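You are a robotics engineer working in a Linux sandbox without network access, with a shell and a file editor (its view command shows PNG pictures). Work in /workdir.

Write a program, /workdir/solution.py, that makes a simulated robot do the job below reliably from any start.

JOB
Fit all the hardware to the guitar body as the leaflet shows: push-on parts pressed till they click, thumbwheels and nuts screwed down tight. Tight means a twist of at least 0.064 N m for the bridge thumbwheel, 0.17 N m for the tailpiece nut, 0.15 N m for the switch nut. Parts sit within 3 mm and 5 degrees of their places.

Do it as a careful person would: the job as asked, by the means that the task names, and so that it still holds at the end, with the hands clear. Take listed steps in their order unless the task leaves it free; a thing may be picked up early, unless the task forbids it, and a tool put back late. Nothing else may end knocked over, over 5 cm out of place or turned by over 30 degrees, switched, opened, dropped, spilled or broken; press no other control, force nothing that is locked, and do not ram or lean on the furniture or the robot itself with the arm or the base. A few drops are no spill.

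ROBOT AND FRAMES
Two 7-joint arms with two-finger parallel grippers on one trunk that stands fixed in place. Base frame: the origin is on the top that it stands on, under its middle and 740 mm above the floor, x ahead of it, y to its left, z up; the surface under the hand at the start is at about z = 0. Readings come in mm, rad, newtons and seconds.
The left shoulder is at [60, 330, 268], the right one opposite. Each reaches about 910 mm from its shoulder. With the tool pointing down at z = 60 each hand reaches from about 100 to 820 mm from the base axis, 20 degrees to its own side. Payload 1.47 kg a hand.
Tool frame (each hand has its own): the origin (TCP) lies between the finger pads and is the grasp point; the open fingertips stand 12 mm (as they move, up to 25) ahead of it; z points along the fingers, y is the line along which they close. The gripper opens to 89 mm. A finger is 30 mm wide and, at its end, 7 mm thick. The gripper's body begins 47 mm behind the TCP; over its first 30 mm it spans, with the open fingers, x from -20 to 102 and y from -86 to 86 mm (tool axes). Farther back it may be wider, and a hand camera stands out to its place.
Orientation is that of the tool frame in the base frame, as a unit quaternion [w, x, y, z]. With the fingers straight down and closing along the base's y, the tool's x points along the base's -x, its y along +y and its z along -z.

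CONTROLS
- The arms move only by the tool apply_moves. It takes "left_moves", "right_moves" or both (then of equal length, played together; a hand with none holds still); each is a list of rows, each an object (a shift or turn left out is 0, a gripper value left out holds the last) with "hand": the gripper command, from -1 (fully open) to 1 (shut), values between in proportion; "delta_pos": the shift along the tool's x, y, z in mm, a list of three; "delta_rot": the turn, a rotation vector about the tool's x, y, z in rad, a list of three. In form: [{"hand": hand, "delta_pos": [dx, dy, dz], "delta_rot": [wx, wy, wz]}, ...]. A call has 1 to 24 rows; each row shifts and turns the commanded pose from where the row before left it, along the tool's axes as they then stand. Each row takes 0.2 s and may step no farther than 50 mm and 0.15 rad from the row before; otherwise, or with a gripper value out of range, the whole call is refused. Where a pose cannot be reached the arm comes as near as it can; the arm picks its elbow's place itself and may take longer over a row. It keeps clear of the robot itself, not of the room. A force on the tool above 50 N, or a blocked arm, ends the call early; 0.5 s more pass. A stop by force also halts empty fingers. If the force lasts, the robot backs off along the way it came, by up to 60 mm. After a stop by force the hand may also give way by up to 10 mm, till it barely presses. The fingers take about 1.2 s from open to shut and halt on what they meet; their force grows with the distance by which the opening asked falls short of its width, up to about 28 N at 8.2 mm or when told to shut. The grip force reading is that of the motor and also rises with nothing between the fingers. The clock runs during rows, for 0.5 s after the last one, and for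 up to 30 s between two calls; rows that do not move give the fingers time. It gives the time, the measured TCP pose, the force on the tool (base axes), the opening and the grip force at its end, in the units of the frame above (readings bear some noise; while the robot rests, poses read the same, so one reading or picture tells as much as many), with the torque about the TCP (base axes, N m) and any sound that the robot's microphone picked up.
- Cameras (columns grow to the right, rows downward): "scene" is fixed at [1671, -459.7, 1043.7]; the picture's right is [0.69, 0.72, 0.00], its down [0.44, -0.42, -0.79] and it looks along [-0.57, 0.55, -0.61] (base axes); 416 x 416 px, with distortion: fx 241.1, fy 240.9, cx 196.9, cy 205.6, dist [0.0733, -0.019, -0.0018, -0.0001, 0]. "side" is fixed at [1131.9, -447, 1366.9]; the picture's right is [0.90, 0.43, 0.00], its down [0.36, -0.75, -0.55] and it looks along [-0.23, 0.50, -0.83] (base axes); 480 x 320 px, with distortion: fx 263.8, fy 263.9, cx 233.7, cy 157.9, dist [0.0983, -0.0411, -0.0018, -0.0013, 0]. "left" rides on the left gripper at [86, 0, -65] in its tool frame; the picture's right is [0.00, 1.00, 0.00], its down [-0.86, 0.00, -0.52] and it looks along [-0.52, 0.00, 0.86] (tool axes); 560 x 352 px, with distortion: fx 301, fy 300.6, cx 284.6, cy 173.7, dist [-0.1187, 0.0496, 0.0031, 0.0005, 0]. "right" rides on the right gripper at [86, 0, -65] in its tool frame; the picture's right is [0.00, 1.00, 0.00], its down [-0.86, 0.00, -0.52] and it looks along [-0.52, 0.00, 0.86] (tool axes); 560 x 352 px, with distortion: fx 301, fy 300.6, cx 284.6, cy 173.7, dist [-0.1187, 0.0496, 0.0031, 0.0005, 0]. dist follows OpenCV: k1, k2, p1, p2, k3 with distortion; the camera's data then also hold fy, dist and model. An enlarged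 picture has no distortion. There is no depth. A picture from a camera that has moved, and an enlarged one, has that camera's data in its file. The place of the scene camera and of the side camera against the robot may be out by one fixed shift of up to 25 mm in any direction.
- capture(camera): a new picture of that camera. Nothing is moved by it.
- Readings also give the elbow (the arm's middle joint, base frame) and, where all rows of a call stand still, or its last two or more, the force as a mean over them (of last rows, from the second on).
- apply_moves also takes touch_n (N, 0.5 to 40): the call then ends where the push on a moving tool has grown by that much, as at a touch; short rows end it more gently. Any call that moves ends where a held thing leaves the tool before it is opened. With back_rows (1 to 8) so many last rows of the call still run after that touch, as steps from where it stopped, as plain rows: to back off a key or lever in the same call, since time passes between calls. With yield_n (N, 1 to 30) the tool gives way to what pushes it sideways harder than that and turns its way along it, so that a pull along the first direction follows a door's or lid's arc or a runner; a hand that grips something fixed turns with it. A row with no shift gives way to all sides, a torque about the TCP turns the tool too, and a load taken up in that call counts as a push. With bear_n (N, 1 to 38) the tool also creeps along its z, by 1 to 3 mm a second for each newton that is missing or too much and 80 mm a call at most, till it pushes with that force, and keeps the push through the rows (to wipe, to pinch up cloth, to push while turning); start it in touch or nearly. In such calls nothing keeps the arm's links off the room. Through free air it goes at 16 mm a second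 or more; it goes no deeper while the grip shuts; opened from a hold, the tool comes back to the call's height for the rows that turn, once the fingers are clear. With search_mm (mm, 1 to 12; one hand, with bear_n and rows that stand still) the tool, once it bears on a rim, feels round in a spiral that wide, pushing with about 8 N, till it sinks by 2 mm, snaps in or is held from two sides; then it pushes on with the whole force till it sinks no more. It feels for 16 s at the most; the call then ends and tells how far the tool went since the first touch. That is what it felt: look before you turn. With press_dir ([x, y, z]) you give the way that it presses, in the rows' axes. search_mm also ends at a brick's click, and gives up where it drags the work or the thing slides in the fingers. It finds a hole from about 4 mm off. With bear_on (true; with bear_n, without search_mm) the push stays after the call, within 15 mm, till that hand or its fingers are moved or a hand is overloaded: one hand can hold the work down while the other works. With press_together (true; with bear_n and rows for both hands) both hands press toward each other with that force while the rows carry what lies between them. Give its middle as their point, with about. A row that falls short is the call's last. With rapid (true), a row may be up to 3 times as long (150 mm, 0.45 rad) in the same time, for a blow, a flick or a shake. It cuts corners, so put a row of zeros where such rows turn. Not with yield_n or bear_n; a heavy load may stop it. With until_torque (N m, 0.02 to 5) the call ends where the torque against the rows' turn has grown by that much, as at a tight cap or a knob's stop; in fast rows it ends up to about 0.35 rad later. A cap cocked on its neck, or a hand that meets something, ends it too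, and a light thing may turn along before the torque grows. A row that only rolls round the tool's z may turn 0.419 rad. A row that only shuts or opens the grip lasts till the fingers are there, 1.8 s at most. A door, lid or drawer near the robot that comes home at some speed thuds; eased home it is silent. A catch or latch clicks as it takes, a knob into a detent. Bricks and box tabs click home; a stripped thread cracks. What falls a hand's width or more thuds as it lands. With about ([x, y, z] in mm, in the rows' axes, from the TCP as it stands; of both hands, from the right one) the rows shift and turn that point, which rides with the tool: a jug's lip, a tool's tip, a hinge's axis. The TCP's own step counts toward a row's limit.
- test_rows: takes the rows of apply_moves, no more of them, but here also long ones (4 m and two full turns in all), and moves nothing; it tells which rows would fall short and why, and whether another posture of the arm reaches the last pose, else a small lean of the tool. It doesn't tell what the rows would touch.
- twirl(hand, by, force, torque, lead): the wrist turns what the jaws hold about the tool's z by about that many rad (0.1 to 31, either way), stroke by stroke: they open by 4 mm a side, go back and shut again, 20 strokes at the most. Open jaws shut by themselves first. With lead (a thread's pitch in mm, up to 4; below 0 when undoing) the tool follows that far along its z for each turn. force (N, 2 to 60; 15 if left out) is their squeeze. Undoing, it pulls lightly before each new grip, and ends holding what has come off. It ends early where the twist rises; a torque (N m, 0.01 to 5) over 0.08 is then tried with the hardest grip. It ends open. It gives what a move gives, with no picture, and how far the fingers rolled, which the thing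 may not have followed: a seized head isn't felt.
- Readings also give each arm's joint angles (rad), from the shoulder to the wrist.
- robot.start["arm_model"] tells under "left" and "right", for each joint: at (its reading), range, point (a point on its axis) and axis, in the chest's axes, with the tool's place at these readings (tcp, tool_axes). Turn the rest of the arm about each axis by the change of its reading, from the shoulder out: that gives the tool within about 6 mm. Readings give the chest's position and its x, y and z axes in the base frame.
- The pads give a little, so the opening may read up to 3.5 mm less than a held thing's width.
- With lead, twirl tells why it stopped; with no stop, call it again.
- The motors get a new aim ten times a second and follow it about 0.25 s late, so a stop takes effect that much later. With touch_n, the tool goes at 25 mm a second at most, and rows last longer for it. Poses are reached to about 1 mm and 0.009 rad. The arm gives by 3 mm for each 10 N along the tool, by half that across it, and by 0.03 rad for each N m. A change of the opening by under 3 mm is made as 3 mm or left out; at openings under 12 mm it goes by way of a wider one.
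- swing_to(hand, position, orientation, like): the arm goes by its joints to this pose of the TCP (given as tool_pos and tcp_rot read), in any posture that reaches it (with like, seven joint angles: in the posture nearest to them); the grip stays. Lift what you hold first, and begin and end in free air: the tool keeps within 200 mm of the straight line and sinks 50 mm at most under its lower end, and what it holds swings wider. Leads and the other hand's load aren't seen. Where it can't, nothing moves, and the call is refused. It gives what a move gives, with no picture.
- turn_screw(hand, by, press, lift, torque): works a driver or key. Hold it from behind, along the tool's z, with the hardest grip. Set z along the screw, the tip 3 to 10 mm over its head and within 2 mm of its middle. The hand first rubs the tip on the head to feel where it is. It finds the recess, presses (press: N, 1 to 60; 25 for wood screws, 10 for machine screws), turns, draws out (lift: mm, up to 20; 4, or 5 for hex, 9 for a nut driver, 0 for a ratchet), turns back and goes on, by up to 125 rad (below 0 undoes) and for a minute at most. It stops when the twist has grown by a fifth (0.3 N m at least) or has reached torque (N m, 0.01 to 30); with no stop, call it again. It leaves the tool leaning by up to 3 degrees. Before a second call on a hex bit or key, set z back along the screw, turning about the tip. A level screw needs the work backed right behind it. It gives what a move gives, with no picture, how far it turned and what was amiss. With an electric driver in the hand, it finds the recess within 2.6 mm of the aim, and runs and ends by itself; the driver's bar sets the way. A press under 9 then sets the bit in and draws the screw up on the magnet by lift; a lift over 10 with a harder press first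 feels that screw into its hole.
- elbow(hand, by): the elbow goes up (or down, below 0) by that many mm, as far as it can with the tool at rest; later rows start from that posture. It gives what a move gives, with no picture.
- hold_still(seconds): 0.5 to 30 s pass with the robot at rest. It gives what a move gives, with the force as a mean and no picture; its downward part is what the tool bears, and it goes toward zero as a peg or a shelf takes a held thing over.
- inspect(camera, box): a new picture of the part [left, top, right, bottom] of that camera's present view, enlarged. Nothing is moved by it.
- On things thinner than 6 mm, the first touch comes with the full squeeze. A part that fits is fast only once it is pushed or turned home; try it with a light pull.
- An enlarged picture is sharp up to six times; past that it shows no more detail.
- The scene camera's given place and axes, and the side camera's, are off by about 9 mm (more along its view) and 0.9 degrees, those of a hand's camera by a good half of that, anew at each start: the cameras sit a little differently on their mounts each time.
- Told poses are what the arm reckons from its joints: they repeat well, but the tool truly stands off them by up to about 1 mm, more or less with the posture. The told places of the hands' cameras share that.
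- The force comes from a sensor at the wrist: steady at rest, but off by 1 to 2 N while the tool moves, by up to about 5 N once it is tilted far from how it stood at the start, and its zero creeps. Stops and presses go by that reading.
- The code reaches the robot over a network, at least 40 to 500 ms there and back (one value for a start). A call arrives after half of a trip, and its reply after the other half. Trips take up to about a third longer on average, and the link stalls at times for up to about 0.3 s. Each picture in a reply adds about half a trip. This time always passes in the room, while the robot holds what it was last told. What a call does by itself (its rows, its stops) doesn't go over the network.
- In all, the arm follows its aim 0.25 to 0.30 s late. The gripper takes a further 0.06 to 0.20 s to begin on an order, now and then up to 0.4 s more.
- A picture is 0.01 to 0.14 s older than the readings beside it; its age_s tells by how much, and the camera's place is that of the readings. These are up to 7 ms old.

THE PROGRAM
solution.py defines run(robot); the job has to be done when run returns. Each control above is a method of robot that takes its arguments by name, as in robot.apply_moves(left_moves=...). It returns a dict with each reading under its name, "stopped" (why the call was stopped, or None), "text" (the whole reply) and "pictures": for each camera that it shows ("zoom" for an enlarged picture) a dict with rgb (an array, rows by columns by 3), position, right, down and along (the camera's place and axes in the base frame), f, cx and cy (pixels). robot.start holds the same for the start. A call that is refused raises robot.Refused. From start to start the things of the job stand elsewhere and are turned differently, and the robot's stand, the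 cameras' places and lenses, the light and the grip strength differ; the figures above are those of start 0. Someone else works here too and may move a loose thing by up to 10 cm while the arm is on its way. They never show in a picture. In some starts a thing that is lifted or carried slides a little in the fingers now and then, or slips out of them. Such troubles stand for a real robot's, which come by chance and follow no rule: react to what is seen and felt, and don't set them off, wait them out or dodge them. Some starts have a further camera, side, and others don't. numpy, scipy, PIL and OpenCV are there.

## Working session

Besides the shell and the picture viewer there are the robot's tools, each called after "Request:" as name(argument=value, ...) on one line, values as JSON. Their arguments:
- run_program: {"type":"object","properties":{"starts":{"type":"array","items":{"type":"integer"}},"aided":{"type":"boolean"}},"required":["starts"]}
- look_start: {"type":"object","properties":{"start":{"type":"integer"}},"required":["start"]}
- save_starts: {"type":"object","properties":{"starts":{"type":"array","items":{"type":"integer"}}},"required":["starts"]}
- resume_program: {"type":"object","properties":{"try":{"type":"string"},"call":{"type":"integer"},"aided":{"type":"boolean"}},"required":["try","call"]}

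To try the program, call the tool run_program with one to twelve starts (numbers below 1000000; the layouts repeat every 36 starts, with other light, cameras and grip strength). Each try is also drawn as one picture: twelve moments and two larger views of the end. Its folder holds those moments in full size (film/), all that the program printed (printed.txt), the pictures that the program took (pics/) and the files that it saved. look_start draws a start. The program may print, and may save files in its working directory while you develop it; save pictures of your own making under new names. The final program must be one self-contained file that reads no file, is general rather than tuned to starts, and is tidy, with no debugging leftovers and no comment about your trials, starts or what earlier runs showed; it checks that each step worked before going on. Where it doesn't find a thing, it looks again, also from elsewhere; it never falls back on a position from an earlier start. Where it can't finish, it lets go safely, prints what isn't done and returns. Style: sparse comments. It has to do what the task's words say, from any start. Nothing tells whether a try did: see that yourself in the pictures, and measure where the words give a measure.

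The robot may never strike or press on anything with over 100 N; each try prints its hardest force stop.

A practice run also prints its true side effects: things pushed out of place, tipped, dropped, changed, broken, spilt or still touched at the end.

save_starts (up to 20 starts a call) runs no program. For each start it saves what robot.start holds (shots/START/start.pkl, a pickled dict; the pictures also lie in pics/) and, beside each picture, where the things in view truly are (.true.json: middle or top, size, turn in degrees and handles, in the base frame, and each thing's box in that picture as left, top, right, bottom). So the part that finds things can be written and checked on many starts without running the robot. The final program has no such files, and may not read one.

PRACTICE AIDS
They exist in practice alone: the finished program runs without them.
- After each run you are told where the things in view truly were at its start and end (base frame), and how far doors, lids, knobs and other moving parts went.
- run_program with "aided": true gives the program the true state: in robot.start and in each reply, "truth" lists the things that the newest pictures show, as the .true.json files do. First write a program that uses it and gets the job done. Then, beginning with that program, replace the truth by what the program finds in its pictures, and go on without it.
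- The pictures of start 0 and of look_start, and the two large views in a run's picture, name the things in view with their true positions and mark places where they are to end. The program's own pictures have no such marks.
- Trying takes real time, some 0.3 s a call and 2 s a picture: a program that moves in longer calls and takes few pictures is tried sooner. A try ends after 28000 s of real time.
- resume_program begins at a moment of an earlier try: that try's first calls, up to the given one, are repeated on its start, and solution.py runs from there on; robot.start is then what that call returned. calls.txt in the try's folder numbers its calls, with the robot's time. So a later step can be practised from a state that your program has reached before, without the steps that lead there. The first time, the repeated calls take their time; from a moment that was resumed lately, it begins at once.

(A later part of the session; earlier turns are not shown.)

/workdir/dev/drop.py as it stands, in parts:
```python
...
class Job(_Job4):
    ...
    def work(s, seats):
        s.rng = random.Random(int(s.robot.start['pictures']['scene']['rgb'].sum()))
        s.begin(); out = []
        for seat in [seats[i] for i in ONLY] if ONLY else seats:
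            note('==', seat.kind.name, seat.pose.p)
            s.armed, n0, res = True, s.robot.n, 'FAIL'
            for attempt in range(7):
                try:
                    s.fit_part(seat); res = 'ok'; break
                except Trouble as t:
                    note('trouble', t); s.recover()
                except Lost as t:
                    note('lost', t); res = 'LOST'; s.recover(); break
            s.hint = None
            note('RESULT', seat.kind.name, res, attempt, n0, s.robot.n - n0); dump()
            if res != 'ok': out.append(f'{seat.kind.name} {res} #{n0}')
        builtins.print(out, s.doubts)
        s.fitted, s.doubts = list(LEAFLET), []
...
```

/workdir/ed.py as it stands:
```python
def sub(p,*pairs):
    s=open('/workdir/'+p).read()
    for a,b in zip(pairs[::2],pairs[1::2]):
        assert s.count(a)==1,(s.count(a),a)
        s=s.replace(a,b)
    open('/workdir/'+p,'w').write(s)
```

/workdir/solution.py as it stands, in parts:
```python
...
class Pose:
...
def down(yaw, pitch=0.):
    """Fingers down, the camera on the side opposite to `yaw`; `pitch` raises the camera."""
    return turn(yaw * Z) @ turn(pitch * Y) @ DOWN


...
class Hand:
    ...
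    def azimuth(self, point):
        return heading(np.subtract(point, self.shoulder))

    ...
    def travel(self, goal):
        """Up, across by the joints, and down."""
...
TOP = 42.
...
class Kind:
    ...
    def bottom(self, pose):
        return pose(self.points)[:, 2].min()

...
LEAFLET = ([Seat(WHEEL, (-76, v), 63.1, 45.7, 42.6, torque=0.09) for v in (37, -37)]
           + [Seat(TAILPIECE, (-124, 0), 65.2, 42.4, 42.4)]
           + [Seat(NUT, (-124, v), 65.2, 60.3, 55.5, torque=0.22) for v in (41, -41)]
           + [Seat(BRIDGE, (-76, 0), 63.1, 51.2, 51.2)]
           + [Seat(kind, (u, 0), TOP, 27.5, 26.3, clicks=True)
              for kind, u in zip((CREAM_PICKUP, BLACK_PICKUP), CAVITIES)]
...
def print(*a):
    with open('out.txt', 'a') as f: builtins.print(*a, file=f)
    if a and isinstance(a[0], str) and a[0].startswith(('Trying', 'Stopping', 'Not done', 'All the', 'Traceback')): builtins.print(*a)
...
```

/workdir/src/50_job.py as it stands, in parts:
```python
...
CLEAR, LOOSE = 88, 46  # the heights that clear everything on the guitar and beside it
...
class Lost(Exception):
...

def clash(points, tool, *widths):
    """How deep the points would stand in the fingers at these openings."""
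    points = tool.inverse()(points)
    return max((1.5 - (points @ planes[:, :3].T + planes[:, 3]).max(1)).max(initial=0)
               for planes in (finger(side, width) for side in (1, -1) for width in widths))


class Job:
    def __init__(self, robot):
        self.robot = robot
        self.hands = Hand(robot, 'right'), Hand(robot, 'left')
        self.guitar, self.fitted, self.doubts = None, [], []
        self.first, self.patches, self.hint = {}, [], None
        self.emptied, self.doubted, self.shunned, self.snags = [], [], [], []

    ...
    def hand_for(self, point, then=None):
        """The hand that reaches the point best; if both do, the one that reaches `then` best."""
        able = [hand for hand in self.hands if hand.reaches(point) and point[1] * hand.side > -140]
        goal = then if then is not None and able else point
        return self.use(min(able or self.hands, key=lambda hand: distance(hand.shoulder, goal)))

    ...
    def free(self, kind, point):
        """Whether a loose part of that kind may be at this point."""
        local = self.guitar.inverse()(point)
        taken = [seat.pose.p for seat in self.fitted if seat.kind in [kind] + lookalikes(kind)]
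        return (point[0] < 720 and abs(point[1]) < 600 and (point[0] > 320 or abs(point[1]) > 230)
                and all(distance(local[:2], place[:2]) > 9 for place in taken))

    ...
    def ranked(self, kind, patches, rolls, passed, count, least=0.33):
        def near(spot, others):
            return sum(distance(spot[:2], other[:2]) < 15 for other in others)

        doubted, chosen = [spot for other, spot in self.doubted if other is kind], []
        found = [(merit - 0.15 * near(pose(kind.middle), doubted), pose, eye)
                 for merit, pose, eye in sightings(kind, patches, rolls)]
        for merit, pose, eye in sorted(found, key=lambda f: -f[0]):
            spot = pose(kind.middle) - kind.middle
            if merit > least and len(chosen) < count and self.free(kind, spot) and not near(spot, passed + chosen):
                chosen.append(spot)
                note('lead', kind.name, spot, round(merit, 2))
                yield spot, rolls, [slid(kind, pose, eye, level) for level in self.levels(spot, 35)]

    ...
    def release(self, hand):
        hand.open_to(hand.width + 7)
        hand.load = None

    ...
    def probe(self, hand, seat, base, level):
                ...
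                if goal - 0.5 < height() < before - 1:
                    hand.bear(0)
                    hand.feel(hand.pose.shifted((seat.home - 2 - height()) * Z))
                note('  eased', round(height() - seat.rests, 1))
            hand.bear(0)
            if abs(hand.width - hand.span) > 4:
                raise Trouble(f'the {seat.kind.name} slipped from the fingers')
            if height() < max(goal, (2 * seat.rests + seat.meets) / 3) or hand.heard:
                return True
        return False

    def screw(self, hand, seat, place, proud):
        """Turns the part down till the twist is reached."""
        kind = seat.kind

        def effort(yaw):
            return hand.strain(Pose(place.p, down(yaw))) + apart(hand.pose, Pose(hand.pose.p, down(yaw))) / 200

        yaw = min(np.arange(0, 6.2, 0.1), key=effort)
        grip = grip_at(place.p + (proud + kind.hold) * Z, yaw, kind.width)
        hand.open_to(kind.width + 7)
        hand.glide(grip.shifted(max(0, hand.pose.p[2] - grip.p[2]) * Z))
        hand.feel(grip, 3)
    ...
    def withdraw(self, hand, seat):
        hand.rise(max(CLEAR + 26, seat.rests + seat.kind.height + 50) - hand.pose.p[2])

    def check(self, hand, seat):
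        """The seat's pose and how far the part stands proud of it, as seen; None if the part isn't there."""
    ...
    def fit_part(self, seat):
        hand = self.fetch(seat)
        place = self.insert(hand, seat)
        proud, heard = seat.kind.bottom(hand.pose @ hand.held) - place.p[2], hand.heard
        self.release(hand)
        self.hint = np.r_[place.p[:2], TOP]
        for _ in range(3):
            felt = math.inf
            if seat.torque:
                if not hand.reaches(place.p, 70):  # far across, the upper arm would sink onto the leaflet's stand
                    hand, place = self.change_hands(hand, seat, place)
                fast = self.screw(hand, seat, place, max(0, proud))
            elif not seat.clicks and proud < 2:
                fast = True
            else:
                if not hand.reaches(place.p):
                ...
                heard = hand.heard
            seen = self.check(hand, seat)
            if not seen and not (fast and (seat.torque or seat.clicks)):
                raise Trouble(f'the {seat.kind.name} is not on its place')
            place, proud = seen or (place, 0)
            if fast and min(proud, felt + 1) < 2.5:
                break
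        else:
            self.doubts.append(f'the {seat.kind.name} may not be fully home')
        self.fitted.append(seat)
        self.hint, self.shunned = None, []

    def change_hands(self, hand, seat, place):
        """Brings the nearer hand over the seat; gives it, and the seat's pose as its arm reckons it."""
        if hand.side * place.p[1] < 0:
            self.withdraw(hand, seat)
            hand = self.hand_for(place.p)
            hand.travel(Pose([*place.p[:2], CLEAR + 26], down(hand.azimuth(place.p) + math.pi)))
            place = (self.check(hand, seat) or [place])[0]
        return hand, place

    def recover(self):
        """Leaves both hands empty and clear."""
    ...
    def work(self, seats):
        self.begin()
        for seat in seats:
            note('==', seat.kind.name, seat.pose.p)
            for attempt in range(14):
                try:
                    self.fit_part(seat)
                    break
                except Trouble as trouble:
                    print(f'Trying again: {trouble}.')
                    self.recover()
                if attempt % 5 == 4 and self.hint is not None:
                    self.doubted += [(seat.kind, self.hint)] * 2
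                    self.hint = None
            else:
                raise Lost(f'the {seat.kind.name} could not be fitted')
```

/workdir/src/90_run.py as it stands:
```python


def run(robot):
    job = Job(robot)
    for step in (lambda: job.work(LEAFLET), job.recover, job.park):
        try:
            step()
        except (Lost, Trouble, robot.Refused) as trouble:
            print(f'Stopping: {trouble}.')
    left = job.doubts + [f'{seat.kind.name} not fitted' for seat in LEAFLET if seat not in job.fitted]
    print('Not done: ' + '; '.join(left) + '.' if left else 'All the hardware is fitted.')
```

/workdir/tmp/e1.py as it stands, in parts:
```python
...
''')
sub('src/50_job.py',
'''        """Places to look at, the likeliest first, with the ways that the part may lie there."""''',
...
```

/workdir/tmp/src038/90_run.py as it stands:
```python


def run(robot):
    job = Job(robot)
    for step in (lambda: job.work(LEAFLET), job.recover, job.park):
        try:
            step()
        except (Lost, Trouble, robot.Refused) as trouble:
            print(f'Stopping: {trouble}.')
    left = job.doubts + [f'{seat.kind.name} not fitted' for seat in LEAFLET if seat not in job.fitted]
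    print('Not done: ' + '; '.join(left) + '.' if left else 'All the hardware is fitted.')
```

View /workdir/tmp/a.png

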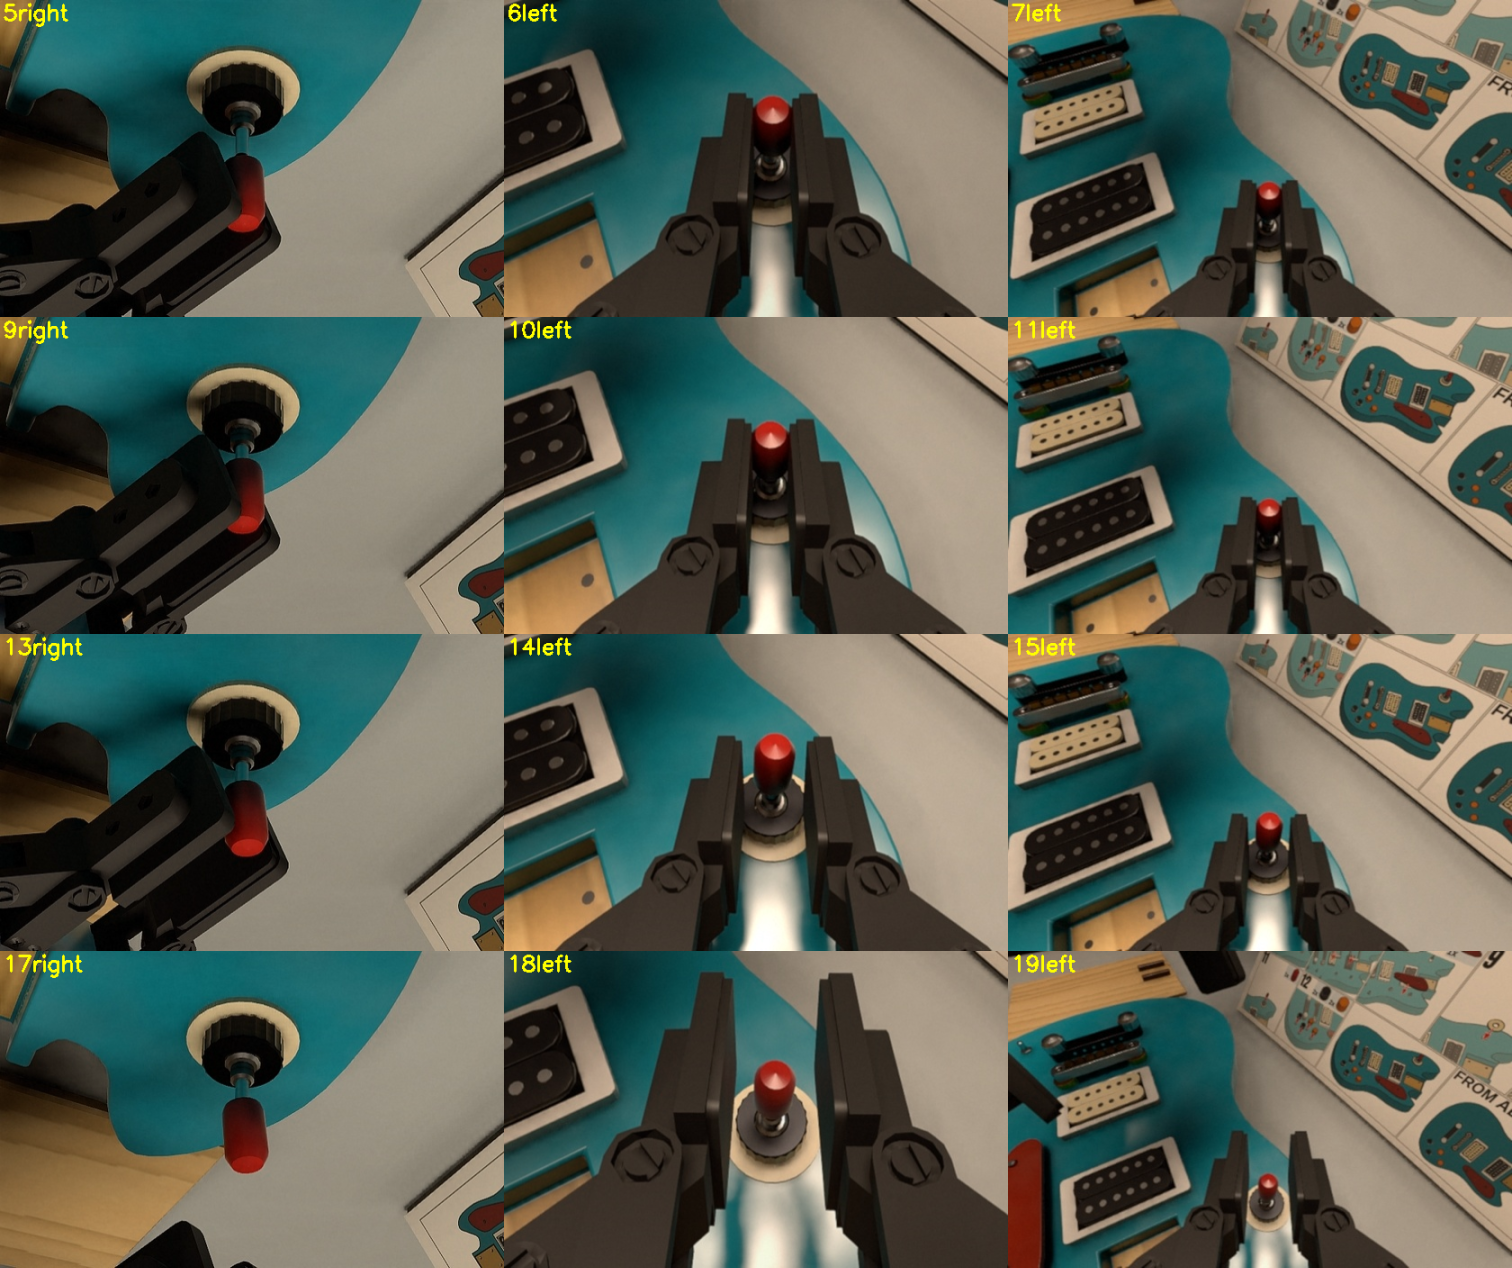

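```bash
cd /workdir; python3 - <<'E'
from ed import sub
sub('src/50_job.py',
"self.guitar, self.fitted, self.doubts = None, [], []",
"self.guitar, self.fitted, self.unsure = None, [], []",
"(point[0] > 320 or abs(point[1]) > 230)",
"(point[0] > 288 or abs(point[1]) > 230)",
"""        found = [(merit - 0.15 * near(pose(kind.middle), doubted), pose, eye)
""",
"""        found = [(merit - 0.15 * near(pose(kind.middle), doubted) - 0.15 * by_leaflet(pose.p), pose, eye)
""",
"""def clash(points, tool, *widths):""",
"""def by_leaflet(point):
    return point[0] < 320 and abs(point[1]) < 230


def clash(points, tool, *widths):""",
"""        proud, heard = seat.kind.bottom(hand.pose @ hand.held) - place.p[2], hand.heard
        self.release(hand)
        self.hint = np.r_[place.p[:2], TOP]
        for _ in range(3):
""",
"""        proud = seat.kind.bottom(hand.pose @ hand.held) - place.p[2]
        self.release(hand)
        self.hint = np.r_[place.p[:2], TOP]
        if not self.fasten(hand, seat, place, proud):
            self.unsure.append(seat)
        self.fitted.append(seat)
        self.hint, self.shunned = None, []

    def fasten(self, hand, seat, place, proud):
        \"\"\"Screws or presses the part down; gives whether it is felt and seen to be home.\"\"\"
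        heard = hand.heard
        for _ in range(3):
""",
"""                break
        else:
            self.doubts.append(f'the {seat.kind.name} may not be fully home')
        self.fitted.append(seat)
        self.hint, self.shunned = None, []
""",
"""                return True
        return False

    def revisit(self, seat):
        \"\"\"Presses a part once more: a loose part that lay on it may be gone by now.\"\"\"
        try:
            hand, place = self.come_over(seat, self.guitar @ seat.pose)
            hand.heard = False
            if self.fasten(hand, seat, place, 2):
                self.unsure.remove(seat)
        except Trouble as trouble:
            print(f'Leaving it: {trouble}.')
            self.recover()
""",
"""        \"\"\"Brings the nearer hand over the seat; gives it, and the seat's pose as its arm reckons it.\"\"\"
        if hand.side * place.p[1] < 0:
            self.withdraw(hand, seat)
            hand = self.hand_for(place.p)
            hand.travel(Pose([*place.p[:2], CLEAR + 26], down(hand.azimuth(place.p) + math.pi)))
            place = (self.check(hand, seat) or [place])[0]
        return hand, place
""",
"""        if hand.side * place.p[1] >= 0:
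            return hand, place
        self.withdraw(hand, seat)
        return self.come_over(seat, place)

    def come_over(self, seat, place):
        \"\"\"Brings the nearer hand over the seat; gives it, and the seat's pose as its arm reckons it.\"\"\"
        hand = self.hand_for(place.p)
        hand.travel(Pose([*place.p[:2], CLEAR + 26], down(hand.azimuth(place.p) + math.pi)))
        return hand, (self.check(hand, seat) or [place])[0]
""",
"""                raise Lost(f'the {seat.kind.name} could not be fitted')""",
"""                raise Lost(f'the {seat.kind.name} could not be fitted')
            for earlier in self.fitted[-3:-1]:
                if earlier in self.unsure and earlier.clicks:
                    self.revisit(earlier)""")
sub('src/90_run.py',
"""    left = job.doubts + [f'{seat.kind.name} not fitted' for seat in LEAFLET if seat not in job.fitted]
""",
"""    left = [f'{seat.kind.name} may not be fully home' for seat in job.unsure]
    left += [f'{seat.kind.name} not fitted' for seat in LEAFLET if seat not in job.fitted]
""")
E
sed -i 's/s.doubts/s.unsure/g' dev/drop.py
./mk.sh; awk 'length>120' solution.py; python3 -m pyflakes solution.py 2>&1 | head; ./log.sh 038_start231 438 462 | cut -c1-260; grep -n "leant" runs/038_start231/out.txt runs/035_start188/out.txt | cut -c1-420
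```

```text
python3.13: No module named pyflakes
#438 guitar [505.95 -71.94 -0.35] 84.84 support 0.83
#438 check proud [ 0.18 -0.02 0.46] support 0.8 colour 1.0
#438 == pickup ring [68. 0. 41.9]
#438 lead pickup ring [ 499.5 -466.67 9.12] 0.87
 #439 mvr p=[502.9,-100.1,165.9] F=[0.0,0.1,0.2] w=59.9 
 #440 swr p=[451.2,-451.3,174.0] F=[0.0,0.4,-0.9] w=59.9 
#441 above [(np.float64(0.98),([ 500.,-466.,12.])),(np.float64(0.98),([ 500.,-466.,12.])),(np.float64(0.98),([ 500.,-466.,12.]))]
#441 grip own 0.15 crowd 0.09 clash 0.0 strain 0.01 roll -0.41
 #442 mvr p=[450.4,-451.4,173.9] F=[-0.4,0.2,-0.9] w=59.9 
 #443 swr p=[499.5,-466.6,164.9] F=[-0.2,0.2,0.2] w=59.9 ['the right upper arm leant on something,up to 9 N']
 #444 mvr p=[500.4,-466.7,114.6] F=[-0.2,0.1,0.6] w=59.9 
#445 identify pickup ring 0.94 [] [ 499.53 -466.33 11.88] tilt 0.0
#445 grip own 0.15 crowd 0.16 clash 0.0 strain 0.01 roll -0.41
 #446 mvr p=[499.7,-466.5,113.7] F=[-0.1,0.2,0.0] w=56.0 
 #447 mvr p=[490.9,-458.7,113.9] F=[-0.1,0.0,0.1] w=56.0 
 #448 mvr p=[492.1,-460.0,75.0] F=[-0.3,-0.1,0.1] w=56.0 
 #449 mvr T p=[490.6,-459.2,31.7] F=[-0.2,-0.2,0.0] w=56.0 
 #450 mvr p=[490.9,-459.1,32.1] F=[-0.3,0.0,0.7] w=50.0 g=27.0 
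 #451 mvr p=[489.9,-459.0,36.0] F=[0.0,0.1,0.1] w=50.0 g=27.4 STOP:row 2 the arm was blocked (upper arm on something outside) ['the right upper arm leant on something,up to 14 N','stops so far: 1']
Trying again: the right hand was stopped on its way (stopped in row 2 (right hand): the arm was blocked (upper arm on something outside); the commanded pose is now the measured one).
 #452 mvr p=[489.4,-458.8,112.5] F=[-0.4,0.2,-0.2] w=50.0 g=27.1 
 #453 mvr p=[421.2,-85.3,112.8] F=[-0.1,-0.1,-0.3] w=50.0 g=26.6 
#454 guitar [506.7 -72.97 0.2 ] 84.71 support 0.77
 #455 mvr p=[420.3,-86.6,78.6] F=[-0.4,0.0,-0.2] w=50.0 g=26.8 
 #456 mvr T p=[421.9,-86.9,66.2] F=[-0.4,0.0,0.7] w=50.0 g=27.2 STOP:row 11 touch 
#456 set down 42.10000020332626
 #457 mvr p=[421.9,-86.9,66.2] F=[-0.1,0.1,0.3] w=56.9 
 #458 mvr p=[422.0,-86.9,66.2] F=[0.0,0.1,0.3] w=56.9 
 #459 mvr p=[421.7,-87.4,123.2] F=[-0.2,0.5,0.1] w=56.9 
 #460 mvr p=[421.8,-86.7,165.6] F=[-0.5,0.2,-0.2] w=56.9 
 #461 swr p=[381.1,-105.3,207.3] F=[-0.3,0.3,-0.8] w=56.9 
#462 above [(np.float64(0.94),([423.,-76.,46.])),(np.float64(0.65),([424.,-66.,46.])),(np.float64(0.62),([422.,-86.,46.]))]
#462 grip own 0.0 crowd 4.47 clash 2.23 strain 0.04 roll 0.87
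runs/038_start231/out.txt:490:  #443 t=1121 swing_to r {'position': [499.5857881451169, -466.47436547293023, 165.0]} p=[499.5, -466.6, 164.9] F=[-0.2, 0.2, 0.2] Mz=0.0 w=59.9 g=0.0 e=558/0.0  ['the right upper arm leant on something, up to 9 N']
runs/038_start231/out.txt:499:  #451 t=1133 apply_moves r  p=[489.9, -459.0, 36.0] F=[0.0, 0.1, 0.1] Mz=-0.01 w=50.0 g=27.4 e=536/0.0 STOP:row 2 the arm was blocked (upper arm on something outside) ['the right upper arm leant on something, up to 14 N', 'stops so far: 1']
runs/035_start188/out.txt:701:  #645 t=1259 swing_to r {'position': [662.2246004230287, -502.83670953061653, 165.0]} p=[662.0, -502.8, 165.2] F=[-0.4, 0.6, 0.4] Mz=0.01 w=32.5 g=0.0 e=482/0.0  ['the right upper arm leant on something, up to 11 N']
runs/035_start188/out.txt:702:  #646 t=1260 apply_moves r  p=[663.1, -502.9, 114.5] F=[0.0, 0.6, 0.7] Mz=0.01 w=32.5 g=0.1 e=471/0.0  ['the right upper arm leant on something, up to 14 N']
```

```bash
cd /workdir; rm -rf tmp/src040; cp -r src tmp/src040; cp solution.py tmp/final040.py; grep -n "note(\|doubts" solution.py; python3 -c "
import runpy; m=runpy.run_path('solution.py'); print(m['Job'].revisit, m['by_leaflet']([300,0]))"
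```

```text
<function Job.revisit at 0x7f163933b060> True
```

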